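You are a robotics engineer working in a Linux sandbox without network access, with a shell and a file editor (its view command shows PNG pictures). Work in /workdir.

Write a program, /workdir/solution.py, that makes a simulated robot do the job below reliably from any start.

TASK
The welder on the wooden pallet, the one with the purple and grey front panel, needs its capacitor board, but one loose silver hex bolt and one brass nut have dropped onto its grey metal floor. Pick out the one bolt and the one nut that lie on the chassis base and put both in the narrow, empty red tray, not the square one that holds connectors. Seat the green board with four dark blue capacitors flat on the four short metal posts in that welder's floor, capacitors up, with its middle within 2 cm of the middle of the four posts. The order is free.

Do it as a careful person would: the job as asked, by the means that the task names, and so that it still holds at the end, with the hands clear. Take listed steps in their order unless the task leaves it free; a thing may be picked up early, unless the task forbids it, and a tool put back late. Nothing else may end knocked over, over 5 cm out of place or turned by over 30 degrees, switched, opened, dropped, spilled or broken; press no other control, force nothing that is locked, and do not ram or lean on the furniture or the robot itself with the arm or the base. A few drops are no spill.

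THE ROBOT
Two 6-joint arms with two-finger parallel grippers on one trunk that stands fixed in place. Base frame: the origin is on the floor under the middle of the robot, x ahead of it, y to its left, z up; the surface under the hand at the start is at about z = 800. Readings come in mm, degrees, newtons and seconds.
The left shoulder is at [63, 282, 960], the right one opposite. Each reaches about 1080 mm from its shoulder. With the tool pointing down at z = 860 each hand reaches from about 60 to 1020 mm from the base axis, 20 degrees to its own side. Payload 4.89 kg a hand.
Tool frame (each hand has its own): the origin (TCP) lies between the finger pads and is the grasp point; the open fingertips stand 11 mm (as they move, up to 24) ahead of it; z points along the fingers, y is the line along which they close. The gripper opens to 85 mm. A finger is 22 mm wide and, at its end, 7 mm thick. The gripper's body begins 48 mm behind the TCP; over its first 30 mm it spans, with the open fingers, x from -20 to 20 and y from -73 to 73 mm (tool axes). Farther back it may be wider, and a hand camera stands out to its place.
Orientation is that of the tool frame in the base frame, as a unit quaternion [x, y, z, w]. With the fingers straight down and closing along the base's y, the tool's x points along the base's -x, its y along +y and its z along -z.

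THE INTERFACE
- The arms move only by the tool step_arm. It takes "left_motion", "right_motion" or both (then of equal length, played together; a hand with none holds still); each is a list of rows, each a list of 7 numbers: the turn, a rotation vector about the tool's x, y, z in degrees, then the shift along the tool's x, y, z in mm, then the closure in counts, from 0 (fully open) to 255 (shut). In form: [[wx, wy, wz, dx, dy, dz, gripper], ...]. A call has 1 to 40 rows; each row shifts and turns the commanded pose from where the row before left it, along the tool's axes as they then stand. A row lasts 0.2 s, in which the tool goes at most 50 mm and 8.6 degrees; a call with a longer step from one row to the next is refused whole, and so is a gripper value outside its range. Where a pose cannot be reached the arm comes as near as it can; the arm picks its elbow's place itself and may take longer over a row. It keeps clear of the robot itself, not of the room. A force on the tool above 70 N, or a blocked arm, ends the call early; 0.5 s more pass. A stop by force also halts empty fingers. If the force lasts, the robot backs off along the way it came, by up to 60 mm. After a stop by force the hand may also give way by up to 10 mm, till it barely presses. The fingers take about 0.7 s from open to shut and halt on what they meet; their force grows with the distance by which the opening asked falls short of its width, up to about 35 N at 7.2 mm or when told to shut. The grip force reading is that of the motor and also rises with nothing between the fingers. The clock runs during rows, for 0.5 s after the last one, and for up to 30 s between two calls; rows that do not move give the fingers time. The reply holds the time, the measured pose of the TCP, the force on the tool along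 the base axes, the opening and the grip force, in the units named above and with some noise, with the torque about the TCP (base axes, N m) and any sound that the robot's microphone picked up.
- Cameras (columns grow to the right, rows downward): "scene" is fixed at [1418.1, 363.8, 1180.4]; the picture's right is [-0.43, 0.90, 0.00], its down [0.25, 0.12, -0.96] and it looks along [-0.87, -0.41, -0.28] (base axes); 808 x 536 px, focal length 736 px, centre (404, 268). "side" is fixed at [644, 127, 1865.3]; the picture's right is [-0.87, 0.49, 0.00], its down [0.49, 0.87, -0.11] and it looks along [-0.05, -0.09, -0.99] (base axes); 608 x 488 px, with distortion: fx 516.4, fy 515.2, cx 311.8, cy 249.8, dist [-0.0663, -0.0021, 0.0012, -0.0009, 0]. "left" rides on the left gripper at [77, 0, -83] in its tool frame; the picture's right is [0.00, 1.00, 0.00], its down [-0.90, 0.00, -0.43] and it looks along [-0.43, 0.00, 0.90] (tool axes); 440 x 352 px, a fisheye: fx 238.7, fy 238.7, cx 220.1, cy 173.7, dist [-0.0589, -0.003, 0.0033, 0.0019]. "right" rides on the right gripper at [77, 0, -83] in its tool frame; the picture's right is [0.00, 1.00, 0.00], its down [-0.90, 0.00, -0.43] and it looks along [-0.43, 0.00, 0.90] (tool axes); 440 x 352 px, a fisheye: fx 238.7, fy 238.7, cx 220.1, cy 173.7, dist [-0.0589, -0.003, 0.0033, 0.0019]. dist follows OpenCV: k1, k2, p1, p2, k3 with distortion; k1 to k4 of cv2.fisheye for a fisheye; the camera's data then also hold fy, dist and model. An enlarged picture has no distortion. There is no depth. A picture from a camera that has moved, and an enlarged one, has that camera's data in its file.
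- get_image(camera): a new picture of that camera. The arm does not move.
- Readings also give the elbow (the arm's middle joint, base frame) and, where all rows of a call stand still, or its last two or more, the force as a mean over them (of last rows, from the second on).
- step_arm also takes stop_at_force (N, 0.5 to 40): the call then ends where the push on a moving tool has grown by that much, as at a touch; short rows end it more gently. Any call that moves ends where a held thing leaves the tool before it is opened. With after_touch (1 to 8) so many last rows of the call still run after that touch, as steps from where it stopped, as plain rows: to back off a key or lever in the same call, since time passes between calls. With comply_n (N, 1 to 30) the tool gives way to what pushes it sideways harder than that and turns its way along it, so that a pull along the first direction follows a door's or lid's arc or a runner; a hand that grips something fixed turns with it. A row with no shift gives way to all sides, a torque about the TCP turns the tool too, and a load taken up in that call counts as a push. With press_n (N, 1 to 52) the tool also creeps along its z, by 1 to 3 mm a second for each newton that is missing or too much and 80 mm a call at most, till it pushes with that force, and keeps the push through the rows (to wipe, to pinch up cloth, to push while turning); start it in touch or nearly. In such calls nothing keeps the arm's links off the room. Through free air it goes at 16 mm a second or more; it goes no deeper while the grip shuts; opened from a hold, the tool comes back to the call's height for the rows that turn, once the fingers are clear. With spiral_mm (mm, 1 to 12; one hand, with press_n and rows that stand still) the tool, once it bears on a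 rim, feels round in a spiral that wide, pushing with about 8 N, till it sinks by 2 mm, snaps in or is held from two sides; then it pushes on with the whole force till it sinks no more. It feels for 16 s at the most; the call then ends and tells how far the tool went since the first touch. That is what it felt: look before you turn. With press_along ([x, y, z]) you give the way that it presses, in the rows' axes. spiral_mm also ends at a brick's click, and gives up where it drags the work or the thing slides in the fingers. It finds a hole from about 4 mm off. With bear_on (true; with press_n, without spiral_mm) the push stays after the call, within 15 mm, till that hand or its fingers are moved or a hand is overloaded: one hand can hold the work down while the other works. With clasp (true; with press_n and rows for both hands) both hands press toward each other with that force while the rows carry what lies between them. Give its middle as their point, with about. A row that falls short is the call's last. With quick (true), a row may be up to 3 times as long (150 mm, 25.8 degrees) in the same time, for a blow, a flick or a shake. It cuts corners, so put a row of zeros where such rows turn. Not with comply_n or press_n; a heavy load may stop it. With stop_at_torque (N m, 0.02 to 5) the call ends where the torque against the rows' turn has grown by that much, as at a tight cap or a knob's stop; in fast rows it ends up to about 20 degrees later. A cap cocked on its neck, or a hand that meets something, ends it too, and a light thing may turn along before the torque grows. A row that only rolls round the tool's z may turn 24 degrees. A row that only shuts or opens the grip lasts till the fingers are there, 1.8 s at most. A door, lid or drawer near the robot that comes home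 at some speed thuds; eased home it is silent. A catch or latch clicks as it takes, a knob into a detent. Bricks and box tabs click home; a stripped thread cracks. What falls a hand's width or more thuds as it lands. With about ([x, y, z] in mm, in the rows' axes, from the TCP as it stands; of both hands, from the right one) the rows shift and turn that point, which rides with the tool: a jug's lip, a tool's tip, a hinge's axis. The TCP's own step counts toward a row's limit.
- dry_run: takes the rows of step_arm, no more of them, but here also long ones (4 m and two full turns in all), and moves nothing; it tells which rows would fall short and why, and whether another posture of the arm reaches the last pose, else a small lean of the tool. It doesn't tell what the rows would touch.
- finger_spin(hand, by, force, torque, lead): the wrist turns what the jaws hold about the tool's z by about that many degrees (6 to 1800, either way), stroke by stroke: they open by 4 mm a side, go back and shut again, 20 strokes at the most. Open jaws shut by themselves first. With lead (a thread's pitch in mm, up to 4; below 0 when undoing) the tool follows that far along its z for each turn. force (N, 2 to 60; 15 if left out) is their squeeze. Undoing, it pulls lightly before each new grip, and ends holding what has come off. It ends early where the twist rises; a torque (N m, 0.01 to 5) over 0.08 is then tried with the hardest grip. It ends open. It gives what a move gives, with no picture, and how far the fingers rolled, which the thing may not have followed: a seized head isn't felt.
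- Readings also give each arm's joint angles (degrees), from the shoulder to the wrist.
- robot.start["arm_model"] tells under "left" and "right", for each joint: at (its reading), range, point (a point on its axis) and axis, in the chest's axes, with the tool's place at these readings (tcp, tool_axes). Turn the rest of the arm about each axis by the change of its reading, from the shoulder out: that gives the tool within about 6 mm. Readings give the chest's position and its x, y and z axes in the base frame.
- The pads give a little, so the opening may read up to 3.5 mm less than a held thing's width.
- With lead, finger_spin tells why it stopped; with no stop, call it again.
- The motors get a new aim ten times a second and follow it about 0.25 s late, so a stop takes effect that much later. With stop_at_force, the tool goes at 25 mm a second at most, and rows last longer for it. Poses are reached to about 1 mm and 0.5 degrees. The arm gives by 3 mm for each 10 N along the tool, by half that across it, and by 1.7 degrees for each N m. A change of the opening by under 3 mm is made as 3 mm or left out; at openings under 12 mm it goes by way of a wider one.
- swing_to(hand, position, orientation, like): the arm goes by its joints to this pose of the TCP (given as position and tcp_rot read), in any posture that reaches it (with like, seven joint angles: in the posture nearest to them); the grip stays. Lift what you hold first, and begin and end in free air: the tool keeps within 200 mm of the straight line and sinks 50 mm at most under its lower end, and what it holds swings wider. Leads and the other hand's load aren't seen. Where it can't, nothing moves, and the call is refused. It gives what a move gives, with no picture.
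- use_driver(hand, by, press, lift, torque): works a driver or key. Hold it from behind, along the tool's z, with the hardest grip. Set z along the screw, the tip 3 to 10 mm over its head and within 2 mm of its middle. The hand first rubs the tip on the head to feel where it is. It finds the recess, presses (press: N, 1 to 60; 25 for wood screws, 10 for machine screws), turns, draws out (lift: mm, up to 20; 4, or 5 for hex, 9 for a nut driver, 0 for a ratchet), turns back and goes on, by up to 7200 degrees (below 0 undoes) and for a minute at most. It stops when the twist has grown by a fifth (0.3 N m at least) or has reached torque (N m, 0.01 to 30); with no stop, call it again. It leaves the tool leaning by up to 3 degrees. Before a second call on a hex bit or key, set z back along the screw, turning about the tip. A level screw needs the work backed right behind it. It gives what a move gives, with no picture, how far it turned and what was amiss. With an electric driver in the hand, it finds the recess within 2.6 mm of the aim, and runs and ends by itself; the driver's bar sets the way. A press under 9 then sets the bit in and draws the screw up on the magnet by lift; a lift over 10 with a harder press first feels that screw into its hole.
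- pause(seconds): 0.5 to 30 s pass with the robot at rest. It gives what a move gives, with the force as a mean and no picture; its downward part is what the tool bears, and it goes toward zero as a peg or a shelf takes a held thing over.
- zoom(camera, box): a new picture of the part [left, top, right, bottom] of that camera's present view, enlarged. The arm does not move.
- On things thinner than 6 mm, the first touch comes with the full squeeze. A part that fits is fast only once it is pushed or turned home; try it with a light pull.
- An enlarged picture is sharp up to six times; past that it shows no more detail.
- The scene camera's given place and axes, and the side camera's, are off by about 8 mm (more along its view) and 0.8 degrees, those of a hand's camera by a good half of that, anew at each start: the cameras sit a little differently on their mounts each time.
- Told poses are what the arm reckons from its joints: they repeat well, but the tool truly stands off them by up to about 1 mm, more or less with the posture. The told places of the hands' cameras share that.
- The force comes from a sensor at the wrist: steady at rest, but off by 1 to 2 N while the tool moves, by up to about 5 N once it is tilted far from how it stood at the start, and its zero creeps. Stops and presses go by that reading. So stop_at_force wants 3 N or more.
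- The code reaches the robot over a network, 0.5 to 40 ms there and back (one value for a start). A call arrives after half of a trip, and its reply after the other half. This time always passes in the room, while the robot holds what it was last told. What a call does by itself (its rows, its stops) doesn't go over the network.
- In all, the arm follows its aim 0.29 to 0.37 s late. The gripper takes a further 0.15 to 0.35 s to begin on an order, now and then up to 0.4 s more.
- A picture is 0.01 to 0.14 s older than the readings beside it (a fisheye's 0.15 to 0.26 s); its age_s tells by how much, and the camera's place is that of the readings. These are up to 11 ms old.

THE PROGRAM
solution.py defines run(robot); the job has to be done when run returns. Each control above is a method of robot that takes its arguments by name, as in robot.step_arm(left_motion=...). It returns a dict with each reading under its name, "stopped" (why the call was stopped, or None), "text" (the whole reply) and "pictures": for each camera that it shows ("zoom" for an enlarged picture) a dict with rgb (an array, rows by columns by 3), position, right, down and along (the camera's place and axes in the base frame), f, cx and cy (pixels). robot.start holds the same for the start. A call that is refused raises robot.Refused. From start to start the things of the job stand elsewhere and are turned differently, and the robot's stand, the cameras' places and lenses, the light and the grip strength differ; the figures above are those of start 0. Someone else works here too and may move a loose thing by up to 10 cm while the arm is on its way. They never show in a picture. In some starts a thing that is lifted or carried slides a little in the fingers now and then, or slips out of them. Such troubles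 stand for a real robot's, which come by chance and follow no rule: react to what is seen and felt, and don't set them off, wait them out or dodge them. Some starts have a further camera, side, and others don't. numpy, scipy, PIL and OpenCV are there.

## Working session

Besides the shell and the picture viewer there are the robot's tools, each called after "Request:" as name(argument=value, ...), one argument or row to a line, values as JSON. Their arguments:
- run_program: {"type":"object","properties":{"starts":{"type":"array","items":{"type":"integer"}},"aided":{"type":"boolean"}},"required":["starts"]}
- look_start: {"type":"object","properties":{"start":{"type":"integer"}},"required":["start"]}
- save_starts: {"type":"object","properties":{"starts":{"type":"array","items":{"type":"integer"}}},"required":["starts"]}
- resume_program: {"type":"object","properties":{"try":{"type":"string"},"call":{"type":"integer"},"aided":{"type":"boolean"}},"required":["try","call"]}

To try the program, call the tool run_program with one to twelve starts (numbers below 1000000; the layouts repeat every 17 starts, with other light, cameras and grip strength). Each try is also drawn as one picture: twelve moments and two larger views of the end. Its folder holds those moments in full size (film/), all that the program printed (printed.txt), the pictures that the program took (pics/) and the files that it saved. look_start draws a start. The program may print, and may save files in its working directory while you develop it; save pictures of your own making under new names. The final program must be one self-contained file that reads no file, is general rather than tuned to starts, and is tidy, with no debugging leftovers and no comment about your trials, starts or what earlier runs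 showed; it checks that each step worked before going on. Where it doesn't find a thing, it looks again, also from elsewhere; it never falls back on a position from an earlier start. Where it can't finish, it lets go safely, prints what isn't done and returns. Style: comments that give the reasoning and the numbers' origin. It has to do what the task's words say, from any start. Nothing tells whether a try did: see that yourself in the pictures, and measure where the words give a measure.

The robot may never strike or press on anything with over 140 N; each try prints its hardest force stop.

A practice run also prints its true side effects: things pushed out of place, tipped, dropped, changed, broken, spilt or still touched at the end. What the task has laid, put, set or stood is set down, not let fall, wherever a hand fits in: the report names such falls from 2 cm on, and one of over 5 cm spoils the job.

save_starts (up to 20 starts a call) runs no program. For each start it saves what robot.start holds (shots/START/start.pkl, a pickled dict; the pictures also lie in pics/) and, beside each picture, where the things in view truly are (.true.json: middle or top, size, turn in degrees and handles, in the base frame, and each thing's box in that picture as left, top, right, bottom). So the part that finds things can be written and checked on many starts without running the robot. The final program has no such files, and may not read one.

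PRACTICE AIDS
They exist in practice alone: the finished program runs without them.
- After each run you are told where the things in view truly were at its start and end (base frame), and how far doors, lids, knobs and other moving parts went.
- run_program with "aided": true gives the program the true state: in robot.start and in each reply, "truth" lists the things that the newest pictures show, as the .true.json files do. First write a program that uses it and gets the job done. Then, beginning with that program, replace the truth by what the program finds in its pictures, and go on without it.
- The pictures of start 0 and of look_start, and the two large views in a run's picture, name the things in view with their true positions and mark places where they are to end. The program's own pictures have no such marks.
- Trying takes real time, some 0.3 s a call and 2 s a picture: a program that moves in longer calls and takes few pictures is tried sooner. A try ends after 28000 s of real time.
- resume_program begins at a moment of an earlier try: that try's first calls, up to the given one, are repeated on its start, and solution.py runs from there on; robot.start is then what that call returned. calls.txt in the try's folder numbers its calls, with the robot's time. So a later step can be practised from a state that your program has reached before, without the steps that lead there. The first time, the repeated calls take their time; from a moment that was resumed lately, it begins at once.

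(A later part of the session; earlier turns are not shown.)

View /workdir/runs/007_start2/film.png

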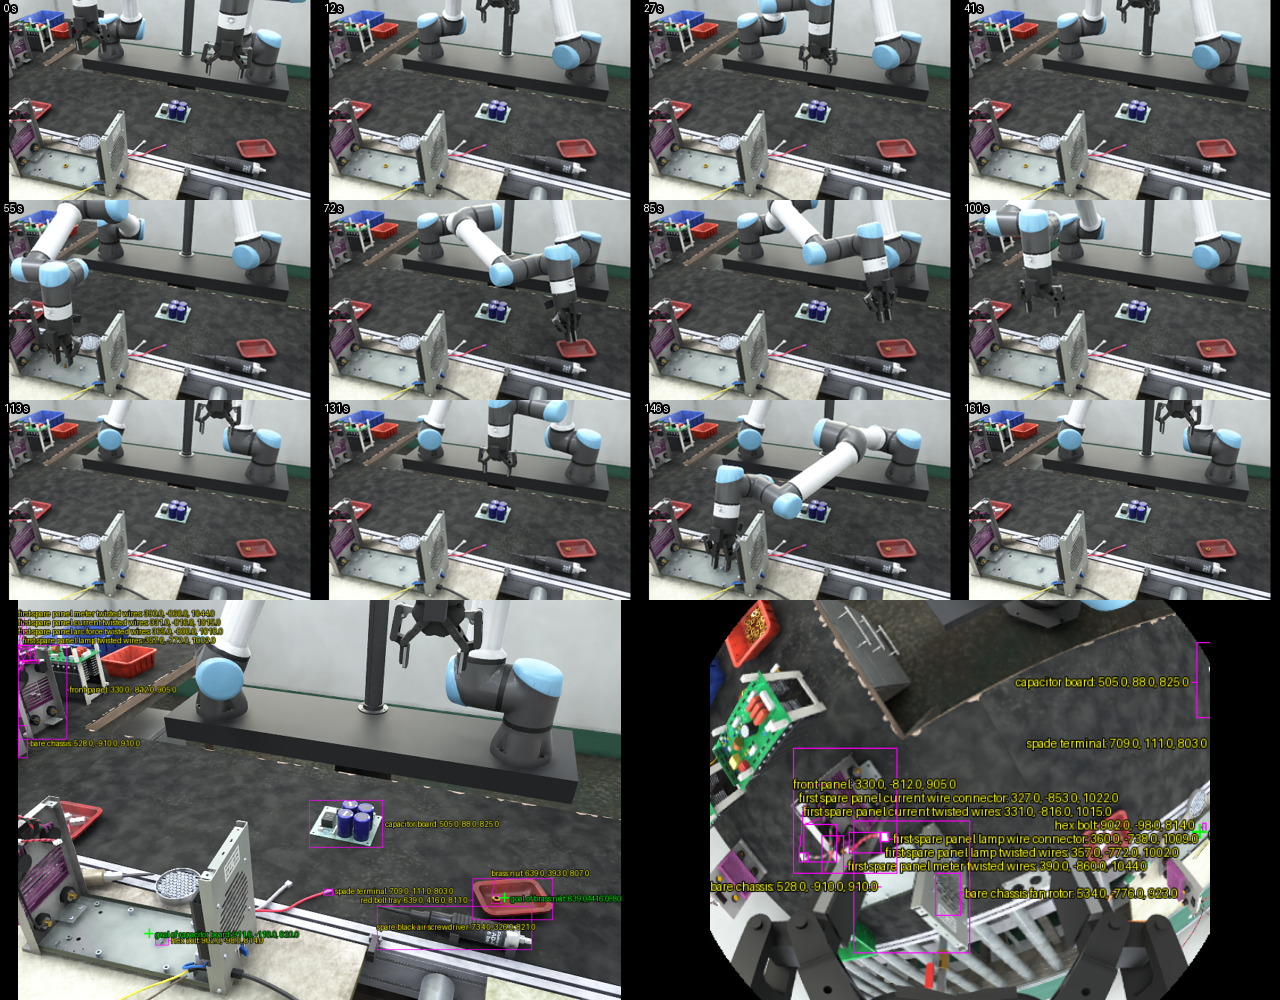

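```bash
cd /workdir/src && cat p2_motion.py
```

```text
# ---------------------------------------------------------------- the hand

class Setback(Exception):
    """A step didn't work and may be tried again."""


def tool(yaw, lean):
    """Fingers down and closing across the heading yaw, with wrist and camera leaning back against it."""
    return turn(yaw) @ turn(-lean, "y") @ np.diag([-1.0, 1.0, -1.0])


def lowest_edge(opening):
    """The fingertips' edge on the camera's side, in the tool's frame: the lowest of a leaning hand.

    The fingers are 22 wide. They swing on 57.5 mm links, from 11 ahead of the TCP when open to 24 when shut.
    """
    return np.array([11, 0, np.sqrt(57.5 ** 2 - (opening / 2 - 5.6) ** 2) - 33])


def hand_on(point, R, opening):
    """The tool's pose that puts the fingertips' lowest edge on the point."""
    return Pose(point - R @ lowest_edge(opening), R)


def drawn_back(pose, z):
    """The pose drawn back along its fingers until the TCP is at least that high. This keeps it in reach."""
    return pose.shifted(pose.R[:, 2] * max(z - pose.p[2], 0) / pose.R[2, 2])


class Hand:
    def __init__(self, robot, side):
        self.robot, self.side = robot, side
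        self.sign = 1 if side == "left" else -1
        # Where the first two joints' axes cross, from the arm's model.
        self.base = np.array([60.0, 420.0 * self.sign, 960.0])
        self.lens = robot.start["pictures"][side]
        self.closure, self.calibrated = 0, False
        self.read(robot.start)
        self.mount = self.pose.inverse() * told_camera(self.lens)

    def read(self, reply):
        R = Rotation.from_quat(reply[self.side + "_tcp_rot"]).as_matrix()
        self.pose, self.width = Pose(reply[self.side + "_position"], R), reply[self.side + "_grip_width"]

    @property
    def holding(self):
        return self.closure == 255 and self.width > 3

    @property
    def tips(self):
        return self.pose(lowest_edge(self.width))

    def heading(self, point):
        """The yaw at which leaning adds most to the reach: the wrist's offset puts it 7 degrees outward."""
        x, y, _ = point - self.base
        return np.degrees(np.arctan2(y, x)) + 7 * self.sign

    def wrist(self, pose):
        """The wrist's three corners from the hand to the forearm, 242, 100 and 133.5 apart in the arm's model."""
        first = pose.p - 242 * pose.R[:, 2]
        x, y, _ = first - self.base
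        swing = np.arctan2(y, x) + self.sign * np.arcsin(133.5 / max(np.hypot(x, y), 134))
        across = np.array([-np.sin(swing), np.cos(swing), 0])
        link = np.cross(pose.R[:, 2], across)
        second = first - 100 * link / np.linalg.norm(link)
        return first, second, second - across * ((second - self.base) @ across)

    def reaches(self, pose):
        """Whether upper arm and forearm, 817 long, span to the pose with a little bend left."""
        return np.linalg.norm(self.wrist(pose)[2] - self.base) < 802

    def intrusion(self, pose, opening, boxes):
        """How deep the hand would reach into the boxes (frame, low corner, high corner); below 0 if it is clear.

        Balls (x, y, z, radius) stand for the fingers and their links, the body, the camera and the wrist.
        """
        y, tip = opening / 2, lowest_edge(opening)[2]
        finger = [(x, y + 3.5, tip - 3.5, 4) for x in (-7.5, 0, 7.5)] + [(0, y + 8, 0, 13), (0, y + 12, -40, 20)]
        body = [(0, 0, -100, 45), (0, 0, -170, 45), (77, 0, -90, 30)]
        balls = np.vstack([finger, np.multiply(finger, (1, -1, 1, 1)), body])
        first, second, third = self.wrist(pose)
        centres = np.vstack([pose(balls[:, :3]), first, second, (second + third) / 2, third])
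        radii = np.append(balls[:, 3], [50] * 4)
        depths = []
        for frame, low, high in boxes:
            local = frame.inverse()(centres)
            depths.append(radii - np.linalg.norm(local - np.clip(local, low, high), axis=1))
        return np.max(depths)

    def step(self, rows, **options):
        """Play the rows, 40 a call, and tell why they were stopped, if they were."""
        rows = [[float(v) for v in row] + [self.closure] for row in rows]
        for first in range(0, len(rows), 40):
            reply = self.robot.step_arm(**{self.side + "_motion": rows[first:first + 40]}, **options)
            self.read(reply)
            if reply["stopped"]:
                return reply["stopped"]
        return None

    def rows(self, way, mm):
        rows, last = [], self.pose
        for goal in way:
            for pose in last.steps_to(goal, mm, 7):
                change = last.inverse() * pose
                rows.append([*Rotation.from_matrix(change.R).as_rotvec(degrees=True), *change.p])
                last = pose
        return rows

    def move(self, *way, mm=35):
        """Go through the poses at mm a row. The arm is 0.4 s late, so two still rows let it arrive."""
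        stopped = self.step(self.rows(way, mm) + [[0] * 6] * 2)
        if stopped or self.pose.gap(way[-1]) > 5:
            raise Setback(stopped or "the arm fell short")

    def feel(self, goal, force, mm=1.5):
        """Creep toward the pose; True if the hand met something on the way."""
        touched = self.step(self.rows([goal], mm), stop_at_force=force)
        self.step([[0] * 6] * 2)
        return bool(touched)

    def jaws(self, opening):
        # The opening shrinks from 85 by a third of a mm for each count.
        self.closure = int(np.clip(round((85 - opening) * 3), 0, 255))
        self.step([[0] * 6])

    def look(self, point=None, half=None):
        """The whole picture, or an enlargement that takes in half mm round the point."""
        camera = self.pose * self.mount
        if point is None:
            return View(self.robot.get_image(camera=self.side)["pictures"][self.side], camera)
        size = self.lens["f"] * min(np.arctan(half / np.linalg.norm(point - camera.p)), 0.6)
        middle = np.clip(View(self.lens, camera).pixels(point), size, np.array(self.lens["rgb"].shape[1::-1]) - size)
        box = [int(v) for v in (*(middle - size), *(middle + size))]
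        return View(self.robot.zoom(camera=self.side, box=box)["pictures"]["zoom"], camera)

    def facing(self, point, R, distance):
        """The tool's pose at which the camera looks straight at the point from that far."""
        return Pose(point - R @ self.mount((0, 0, distance)), R)


# ---------------------------------------------------------------- the job

# What is carried passes 2 cm over rims, lips and posts, and has only 4 cm to fall if it slips.
CARRY = MAT + 42
# With its TCP this high an empty hand clears all but the welder's panels, the seated board included.
CRUISE = 925.0
# The welder is open toward the robot. The hand goes in and out through a gate this far along its x.
GATE = -190.0
# The hand leans toward the robot by 10 degrees at least, which keeps the wrist short of the welder's
# panels, and by more as the reach needs. Past 26 the camera would come down among the things on the bench.
LEANS = range(10, 27)
# How often a step is tried before the program gives it up.
TRIES = 8

# What stands in the hand's way round the welder, as low and high corners in its frame.
WELDER = [((-62, -220, -20), (65, -125, 192)),  # front panel and its terminals
          ((15, -220, 175), (80, -80, 240)),  # wires at its top
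          ((-62, 100, -20), (65, 170, 192)),  # breaker, fan and rear panel
          ((-63, -160, -20), (-56, 140, 2)), ((56, -160, -20), (63, 140, 2)),  # the floor's lips
          ((-164, -60, -20), (-84, 20, 2)),  # dish of screws
          ((-195, -600, -20), (-65, -120, 25)), ((-195, 110, -20), (-65, 600, 25)),  # air tools and leads
          *[(post - (4.5, 4.5, 10), post + (4.5, 4.5, 0)) for post in POSTS]]
FLOOR_HALF = np.array([53.0, 102.0])

# Openings that leave 10 mm on each side of a part: both are 13 across, and the bolt is 21 long.
OPEN_ACROSS, OPEN_ALONG = 33, 41
# The board is held by the sides of its capacitors, 63 across. At this depth the open fingertips still
# stay over the relay beside them, which is 22 high.
BOARD_GRIP = at_height(CLUSTER, 41)


class Job:
    def __init__(self, robot):
        self.right, self.left = Hand(robot, "right"), Hand(robot, "left")
        self.hand = self.left
        self.welder = self.board = self.tray = self.last_place = None
        self.done = set()

    # ------------------------------------------------------------ getting about

    def in_welder(self, pose):
        """Whether a hand there is among the panels, which with their wires stand up to 240 over the posts."""
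        if self.welder is None:
            return False
        x, _, z = self.welder.inverse()(pose.p)
        return x > GATE + 20 and z < 265

    def at_gate(self, pose):
        return pose.shifted(self.welder.R[:, 0] * (GATE - self.welder.inverse()(pose.p)[0]))

    def travel(self, goal):
        """Take the empty hand to the goal, over the things on the bench and through the welder's gate."""
        way = [drawn_back(self.hand.pose, CRUISE), drawn_back(goal, CRUISE)]
        inside = [pose for pose in way if self.in_welder(pose)]
        if len(inside) == 1:
            way.insert(1, self.at_gate(inside[0]))
        self.hand.move(*way, goal)

    def raise_hand(self):
        """Go to a place high over this arm's half of the bench, from where it may go anywhere up there."""
        self.travel(Pose((480, 220 * self.hand.sign, 1150), tool(0, 0)))

    def use(self, hand):
        """One arm at a time is over the bench; the other waits beside its shoulder."""
        if hand is not self.hand:
            self.raise_hand()
            self.hand.move(Pose((330, 620 * self.hand.sign, 1180), tool(30 * self.hand.sign, 0)))
            self.hand = hand
            self.raise_hand()

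    def obstacles(self, tray=True):
        boxes = [(self.welder, low, high) for low, high in WELDER]
        boxes.append((self.board, np.append(-BOARD_HALF, 0), np.append(BOARD_HALF, CLUSTER[2])))
        if tray:
            boxes.append((self.tray, np.append(-TRAY_HALF, -TRAY.height), np.append(TRAY_HALF, 0)))
        return boxes

    def plan(self, hand, choices, tray=True):
        """The best of the choices (cost, point for the fingertips, yaw, opening) as pose and opening, or None.

        The hand must reach the pose, also 50 higher, and stay out of things. A degree of lean costs 1, and
        each mm that the hand comes nearer than 3 to something costs 20.
        """
        boxes, plans = self.obstacles(tray), []
        for cost, point, yaw, opening in choices:
            for lean in LEANS[::2]:
                pose = hand_on(point, tool(yaw, lean), opening)
                if hand.reaches(pose) and hand.reaches(pose.shifted(50 * UP)):
                    depth = hand.intrusion(pose, opening, boxes)
                    if depth < 2:
                        plans.append((cost + lean + 20 * max(depth + 3, 0), pose, opening))
        return min(plans, key=lambda plan: plan[0])[1:] if plans else None

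    def stand_over(self, point):
        """Go to where the camera has a good view of the point; the welder is looked into from its open side."""
        hand = self.hand
        pose = hand.facing(point, tool(np.clip(hand.heading(point), -45, 45), 5), 260)
        if self.in_welder(pose):
            pose = self.welder * Pose((-100, 0, 150), tool(0, 8))
        while not hand.reaches(pose):
            pose = pose.shifted(turn(hand.heading(pose.p)) @ (-20, 0, 0))
        if hand.pose.gap(pose) > 5:
            self.travel(pose)

    def let_go(self):
        """Lower what the hand holds till it stands, open a little, draw the hand back and open it wide."""
        hand = self.hand
        if hand.holding:
            hand.feel(hand.pose.shifted((MAT - 5 - hand.tips[2]) * UP), 4.5)
            hand.jaws(hand.width + 12)
        self.last_place = hand.tips
        hand.move(drawn_back(hand.pose, CRUISE), mm=12)
        hand.jaws(85)

    def persist(self, step, *args):
        """Repeat a step until it reports that it is done."""
        for _ in range(TRIES):
            try:
                if step(*args):
                    return
            except Setback as setback:
                print("setback:", setback)
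                self.let_go()
        raise Setback(f"{TRIES} tries weren't enough")

    # ------------------------------------------------------------ looking round

    def bench_views(self):
        """Views down on the bench: of its middle, which takes in nearly all, then of other parts of it."""
        for x, y in ((470, 80), (400, -150), (400, 300), (600, 0)):
            self.travel(Pose((x, y, 1170), tool(0, -2)))
            yield self.hand.look(), np.array([x - 20, y, MAT])

    def locate_board(self):
        """Look where the board was last, at the height of the mat and of the posts, then all over the bench."""
        if self.board:
            self.stand_over(at_height(self.board.p, MAT))
            view = self.hand.look(at_height(self.board.p, POST_TOP), 150)
            for z in sorted((MAT, POST_TOP), key=lambda z: abs(z - self.ground(self.board.p)[2] - 5)):
                sight = find_board(view, Pose(at_height(self.board.p, z), turn(self.board.yaw)), 110)
                if sight:
                    self.board = sight.pose
                    return
        for view, middle in self.bench_views():
            guess = find_lids(view, Pose(middle), (300, 450), step=1.4)
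            sight = find_board(self.hand.look(guess(CLUSTER / 2), 110), guess, 20)
            if sight:
                self.board = sight.pose
                return
        raise Setback("the board isn't to be seen")

    def locate_tray(self):
        for view, middle in self.bench_views():
            tray = find_shape(view, TRAY, middle, (300, 500))
            if tray:
                self.note_tray(tray)
                return
        raise Setback("the narrow tray isn't to be seen")

    def note_tray(self, tray):
        """Keep the tray's ends named as before, so that each part keeps its own end."""
        former = self.tray.yaw if self.tray else 0
        self.tray = Pose(tray.p, turn(former + wrap(tray.yaw - former, 180)))

    def survey(self):
        """Others work here too, so the loose things are looked for anew before each errand."""
        self.locate_board()
        self.locate_tray()
        return True

    def calibrate(self):
        """Measure the camera's true mount: seen from three sides, the board must turn out in one place."""
        hand = self.hand
        self.locate_board()
        sights = []
        for yaw, lean, distance in ((-70, -10, 230), (0, 15, 230), (70, -10, 230), (0, 0, 280)):
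            self.travel(hand.facing(self.board.p, tool(yaw, lean), distance))
            sights.append(find_board(hand.look(self.board.p, 100), self.board, 20))
            if sights[-1] is None:
                raise Setback("the board isn't where it was")
        error, self.board = solve_mount(sights[:3])
        # The fourth sight is the check: with the right mount its edges fit to 0.3 mm or so.
        if np.mean(np.abs(misses(sights[3].camera * error, self.board, sights[3].edges))) > 0.8:
            raise Setback("the sights of the board disagree")
        hand.mount, hand.calibrated = hand.mount * error, True
        return True

    def locate_welder(self):
        """Scan the pallet from above the panels for the four posts, then measure them from close by."""
        hand = self.hand
        for x in (900, 780, 1020):
            for y in (-100, -250, 50):
                middle = np.array([x, y, POST_TOP])
                self.travel(Pose((min(x - 160, 740), y, 1110), tool(0, 8)))
                rough = find_posts(hand.look(middle, 150), Pose(middle), 100, range(-30, 31), 0.7)
                if rough:
                    self.welder = rough
                    self.stand_over(rough.p)
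                    fine = find_posts(hand.look(rough.p, 110), rough, 10, np.arange(-3, 3.1, 0.25), 0.35)
                    if fine:
                        self.welder = fine
                        return True
        raise Setback("the welder's posts aren't to be seen")

    # ------------------------------------------------------------ the nut and the bolt

    def on_floor(self, points):
        return self.welder is not None and self.welder.covers(points, FLOOR_HALF)

    def in_tray(self, points):
        return self.tray is not None and self.tray.covers(points, TRAY_INSIDE - 4)

    def on_open_ground(self, points):
        """Where a stray part is looked for: not on things whose screws, rims or leads might pass for it."""
        bench = self.welder.inverse()(points)[..., 0] < -65
        for frame, low, high in self.obstacles():
            bench &= ~(frame * Pose(np.add(low, high) / 2)).covers(points, np.subtract(high, low)[:2] / 2 + 3)
        return bench | self.on_floor(points) | self.in_tray(points)

    def ground(self, point):
        return at_height(point, FLOOR if self.on_floor(point) else TRAY_FLOOR if self.in_tray(point) else MAT)

    def see(self, part, near, spread, allowed):
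        """Right where a part is expected there is little to mistake it for, so a lower score will do there."""
        ground = self.ground(near)
        shape = part._replace(least=0.75 * part.least) if spread <= 20 else part
        return find_shape(self.hand.look(ground, spread + 20), shape, ground, spread, allowed)

    def locate_part(self, part):
        """Look where the hand last was with the part, on the welder's floor, in the tray, then farther round."""
        places = [(self.welder.p, 110, self.on_floor), (self.tray.p, 55, self.in_tray)]
        if self.last_place is not None:
            places = [(self.last_place, spread, self.on_open_ground) for spread in (20, 70)] + places
        places += [(p, 70, self.on_open_ground) for p in circles([places[0][0]], 120, 6)[0]]
        for place, spread, allowed in places:
            self.stand_over(self.ground(place))
            pose = self.see(part, place, spread, allowed)
            if pose:
                return pose
        raise Setback(f"the {part.name} isn't to be seen")

    def plan_pick(self, hand, part, pose):
        """The jaws turn a part square as they shut, so they may come at it askew, at a cost of 1 a degree."""
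        choices, z = [], self.ground(pose.p)[2]
        for yaw in hand.heading(pose.p) + np.arange(-90, 91, 5):
            cost, askew = abs(yaw - hand.heading(pose.p)) / 4, abs(wrap(yaw - pose.yaw, min(part.period, 180)))
            # The fingers' lowest edge goes a little short of the part's widest place, which the pads then cover.
            short = turn(yaw) @ (-4, 0, 0)
            if askew <= 30:
                choices.append((cost + askew, at_height(pose.p + short, z), yaw, OPEN_ACROSS))
            elif askew >= 75:
                choices.append((cost + 120 - askew, at_height(pose((-5, 0, 0)) + short, z), yaw, OPEN_ALONG))
        return self.plan(hand, choices)

    def pick(self, part, pose):
        """Come down in two stages with a look at each, feel the ground, grip 2 mm over it and lift."""
        hand = self.hand
        grip, opening = self.plan_pick(hand, part, pose)
        self.travel(drawn_back(grip, CRUISE))
        hand.jaws(opening)
        # At 15 the fingertips are still over the posts and lips. The second look must bear out the first.
        for height, leeway in ((50, 15), (15, 3)):
            hand.move(drawn_back(grip, grip.p[2] + height), mm=20)
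            seen = self.see(part, pose.p, 20, self.on_open_ground)
            if seen is None or seen.gap(pose) > leeway:
                raise Setback(f"the {part.name} isn't where it was")
            grip, pose = grip.shifted(at_height(seen.p - pose.p, 0)), seen
        hand.move(grip.shifted(14 * UP))
        hand.feel(grip.shifted(-6 * UP), 4)
        if hand.pose.p[2] > grip.p[2] + 4:
            raise Setback(f"the fingers met something beside the {part.name}")
        # The fingertips come forward by over 1 mm as they shut.
        hand.move(hand.pose.shifted(2 * UP))
        hand.jaws(0)
        if not hand.holding or hand.width > 24:
            hand.jaws(opening)
            raise Setback(f"the fingers missed the {part.name}")
        hand.move(hand.pose.shifted((CARRY - hand.tips[2]) * UP), mm=12)

    def carry_part(self, drop):
        """Carry low to over that pose, and only as much higher as it takes to keep 8 mm from things on the way."""
        hand = self.hand
        way = [drop.shifted((CARRY - drop(lowest_edge(hand.width))[2]) * UP)]
        if self.in_welder(hand.pose):
            # This lane leads out between the dish of screws and the breaker.
            x, R = min(self.welder.inverse()(hand.tips)[0], -40), tool(0, 180 - hand.pose.tilt)
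            way = [self.welder * hand_on((s, 45, CARRY - POST_TOP), R, hand.width) for s in (x, GATE - 30)] + way
        poses = [hand.pose]
        for pose in way:
            poses += poses[-1].steps_to(pose, 20, 6)
        boxes = self.obstacles()
        lifts = [next((z for z in range(0, 50, 5) if hand.intrusion(pose.shifted(z * UP), hand.width, boxes) < -8), 0)
                 for pose in poses]
        hand.move(*[pose.shifted(z * UP) for pose, z in zip(poses, maximum_filter1d(lifts, 3))], mm=30)
        if not hand.holding:
            raise Setback("the fingers are empty")

    def plan_drop(self, hand, point):
        """The pose that sets a held part down with the fingers centred on the point, or None."""
        yaws = hand.heading(point) + np.arange(-60, 61, 15)
        choices = [(abs(yaw - hand.heading(point)) / 4, point + turn(yaw) @ (-10, 0, 0), yaw, 25) for yaw in yaws]
        plan = self.plan(hand, choices, tray=not self.in_tray(point))
        return plan and plan[0]

    def tray_spot(self, part):
        """Each part has its own end of the tray, so that the fingers don't land on the other."""
        return at_height(self.tray((19 if part is NUT else -19, 0, 0)), TRAY_FLOOR)

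    def relay_spot(self):
        """The place on the open mat, in both arms' reach, that is farthest from board and tray."""
        spots = [np.array([x, y, MAT]) for x in range(420, 621, 25) for y in range(-100, 201, 25)]
        spots = [p for p in spots if self.welder.inverse()(p)[0] < GATE - 70]
        return max(spots, key=lambda p: min(np.linalg.norm(p - thing.p) for thing in (self.board, self.tray)))

    def deliver(self, part):
        """Bring the held part over its place in the tray or, if this arm can't reach that, over the open mat."""
        hand = self.hand
        for _ in range(TRIES):
            drop = self.plan_drop(hand, self.tray_spot(part))
            if drop is None:
                self.carry_part(self.plan_drop(hand, self.relay_spot()))
                return
            self.carry_part(drop)
            # The fingers hide some of the tray now, and no other one is near, so a lower score will do.
            former = self.tray
            tray = find_shape(hand.look(), TRAY._replace(least=0.55), at_height(former.p, MAT), 120)
            if tray is None:
                break
            self.note_tray(tray)
            if self.tray.gap(former) < 4 and abs(self.tray.yaw - former.yaw) < 10:
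                return
        raise Setback("the tray isn't where it was")

    def stow(self, part):
        """One go at getting the part into the tray; True once it is seen there."""
        pose = self.locate_part(part)
        if self.in_tray(pose.p):
            return True
        able = [hand for hand in (self.right, self.left) if self.plan_pick(hand, part, pose)]
        if not able:
            raise Setback(f"no hand can get at the {part.name}")
        # An arm that can't reach the tray hands the part on to the other by way of the mat.
        self.use(next((hand for hand in able if self.plan_drop(hand, self.tray_spot(part))), able[0]))
        if not self.hand.calibrated:
            self.persist(self.calibrate)
        self.pick(part, pose)
        self.deliver(part)
        self.let_go()
        return False

    def clear_away(self, part):
        """Get the part into the tray; if it was put there before, see that it still is."""
        self.persist(self.survey)
        self.last_place = self.tray_spot(part) if part.name in self.done else None
        self.done.discard(part.name)
        self.persist(self.stow, part)
        self.done.add(part.name)

    # ------------------------------------------------------------ the board

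    def flip(self):
        """The posts take the board either way round, so it goes in the way nearer to how it lies."""
        return 180 * round(wrap(self.board.yaw - self.welder.yaw) / 180)

    def seat(self):
        return self.welder * Pose(R=turn(self.flip()))

    def is_seated(self):
        """The board's holes are 7 in from its edges, so within 4 mm all four corners lie well on their posts."""
        return np.linalg.norm(self.board(POSTS) - self.seat()(POSTS), axis=1).max() < 4

    def sight_board(self):
        """See the board anew from where the hand is, and tell how far it is from where it was thought to be."""
        sight = find_board(self.hand.look(), self.board, 20)
        if sight is None:
            raise Setback("the board isn't where it was")
        moved, self.board = sight.pose.gap(self.board), sight.pose
        return moved

    def take_board(self):
        """Come down round the capacitors in stages, with a look at each, and grip them."""
        hand = self.hand
        grips = [Pose(BOARD_GRIP, tool(self.flip(), lean)) for lean in LEANS]
        grips = [grip for grip in grips if hand.reaches((self.seat() * grip).shifted(25 * UP))]
        if not grips:
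            raise Setback("the posts are out of reach")
        # The hand leans 5 degrees more than the reach needs, as room to level the board by if it tips.
        grip = grips[min(5, len(grips) - 1)]
        self.travel(drawn_back(self.board * grip, CRUISE))
        self.sight_board()
        # At 35 the fingertips are still over the capacitors. The later looks must bear out the first.
        hand.move(drawn_back(self.board * grip, self.board(grip.p)[2] + 35), mm=20)
        if self.sight_board() > 3:
            raise Setback("the board has moved")
        if hand.feel(self.board * grip, 8, mm=5) or self.sight_board() > 4:
            raise Setback("the board isn't between the fingers")
        hand.jaws(0)
        if not 55 < hand.width < 70:
            hand.jaws(85)
            raise Setback("the fingers missed the capacitors")

    def carry_board(self, place, mm):
        """Bring the held board to that place, level unless the reach needs it tipped about its near edge."""
        hand = self.hand
        hold = hand.pose.inverse() * self.board
        ahead = np.sign(place.R[0, 0])
        poses = [place.pitched(-ahead * angle, (-ahead * BOARD_HALF[0], 0, 0)) * hold.inverse() for angle in range(15)]
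        try:
            hand.move(next((pose for pose in poses if hand.reaches(pose)), poses[-1]), mm=mm)
        finally:
            self.board = hand.pose * hold
        if not hand.holding:
            raise Setback("the fingers are empty")

    def seat_board(self):
        """One go at seating the board; True once it is seen flat on the posts."""
        self.locate_board()
        if self.is_seated():
            return True
        self.take_board()
        over = self.seat().shifted((CARRY - POST_TOP) * UP)
        legs = [(Pose(at_height(self.board.p, CARRY), turn(self.board.yaw)), 10)]
        if self.board.gap(over) > 200:
            legs.append((over.shifted(self.welder.R @ (GATE - 30, 0, 0)), 20))
        legs += [(over, 20), (self.seat().shifted(10 * UP), 6)]
        # The board may slide or tip in the fingers, so how it sits in them is seen anew after each leg.
        for place, mm in legs:
            self.carry_board(place, mm)
            self.sight_board()
        self.carry_board(self.seat().shifted(6 * UP), 4)
        self.let_go()
        return False

    # ------------------------------------------------------------ all of it

    def work(self):
        """The parts come first, as the board covers them. At the end they are looked at once more."""
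        self.use(self.right)
        self.persist(self.calibrate)
        self.persist(self.locate_welder)
        for part in (NUT, BOLT):
            self.clear_away(part)
        self.use(self.right)
        self.persist(self.seat_board)
        self.done.add("board")
        for part in (NUT, BOLT):
            self.clear_away(part)


def run(robot):
    job = Job(robot)
    for stage in (job.work, job.let_go, job.raise_hand):
        try:
            stage()
        except (Setback, robot.Refused) as trouble:
            print("stopped:", trouble)
    undone = [name for name in (NUT.name, BOLT.name, "board") if name not in job.done]
    print("not seen in its place: " + ", ".join(undone) if undone else "nut and bolt are in the tray, the board is seated")
```

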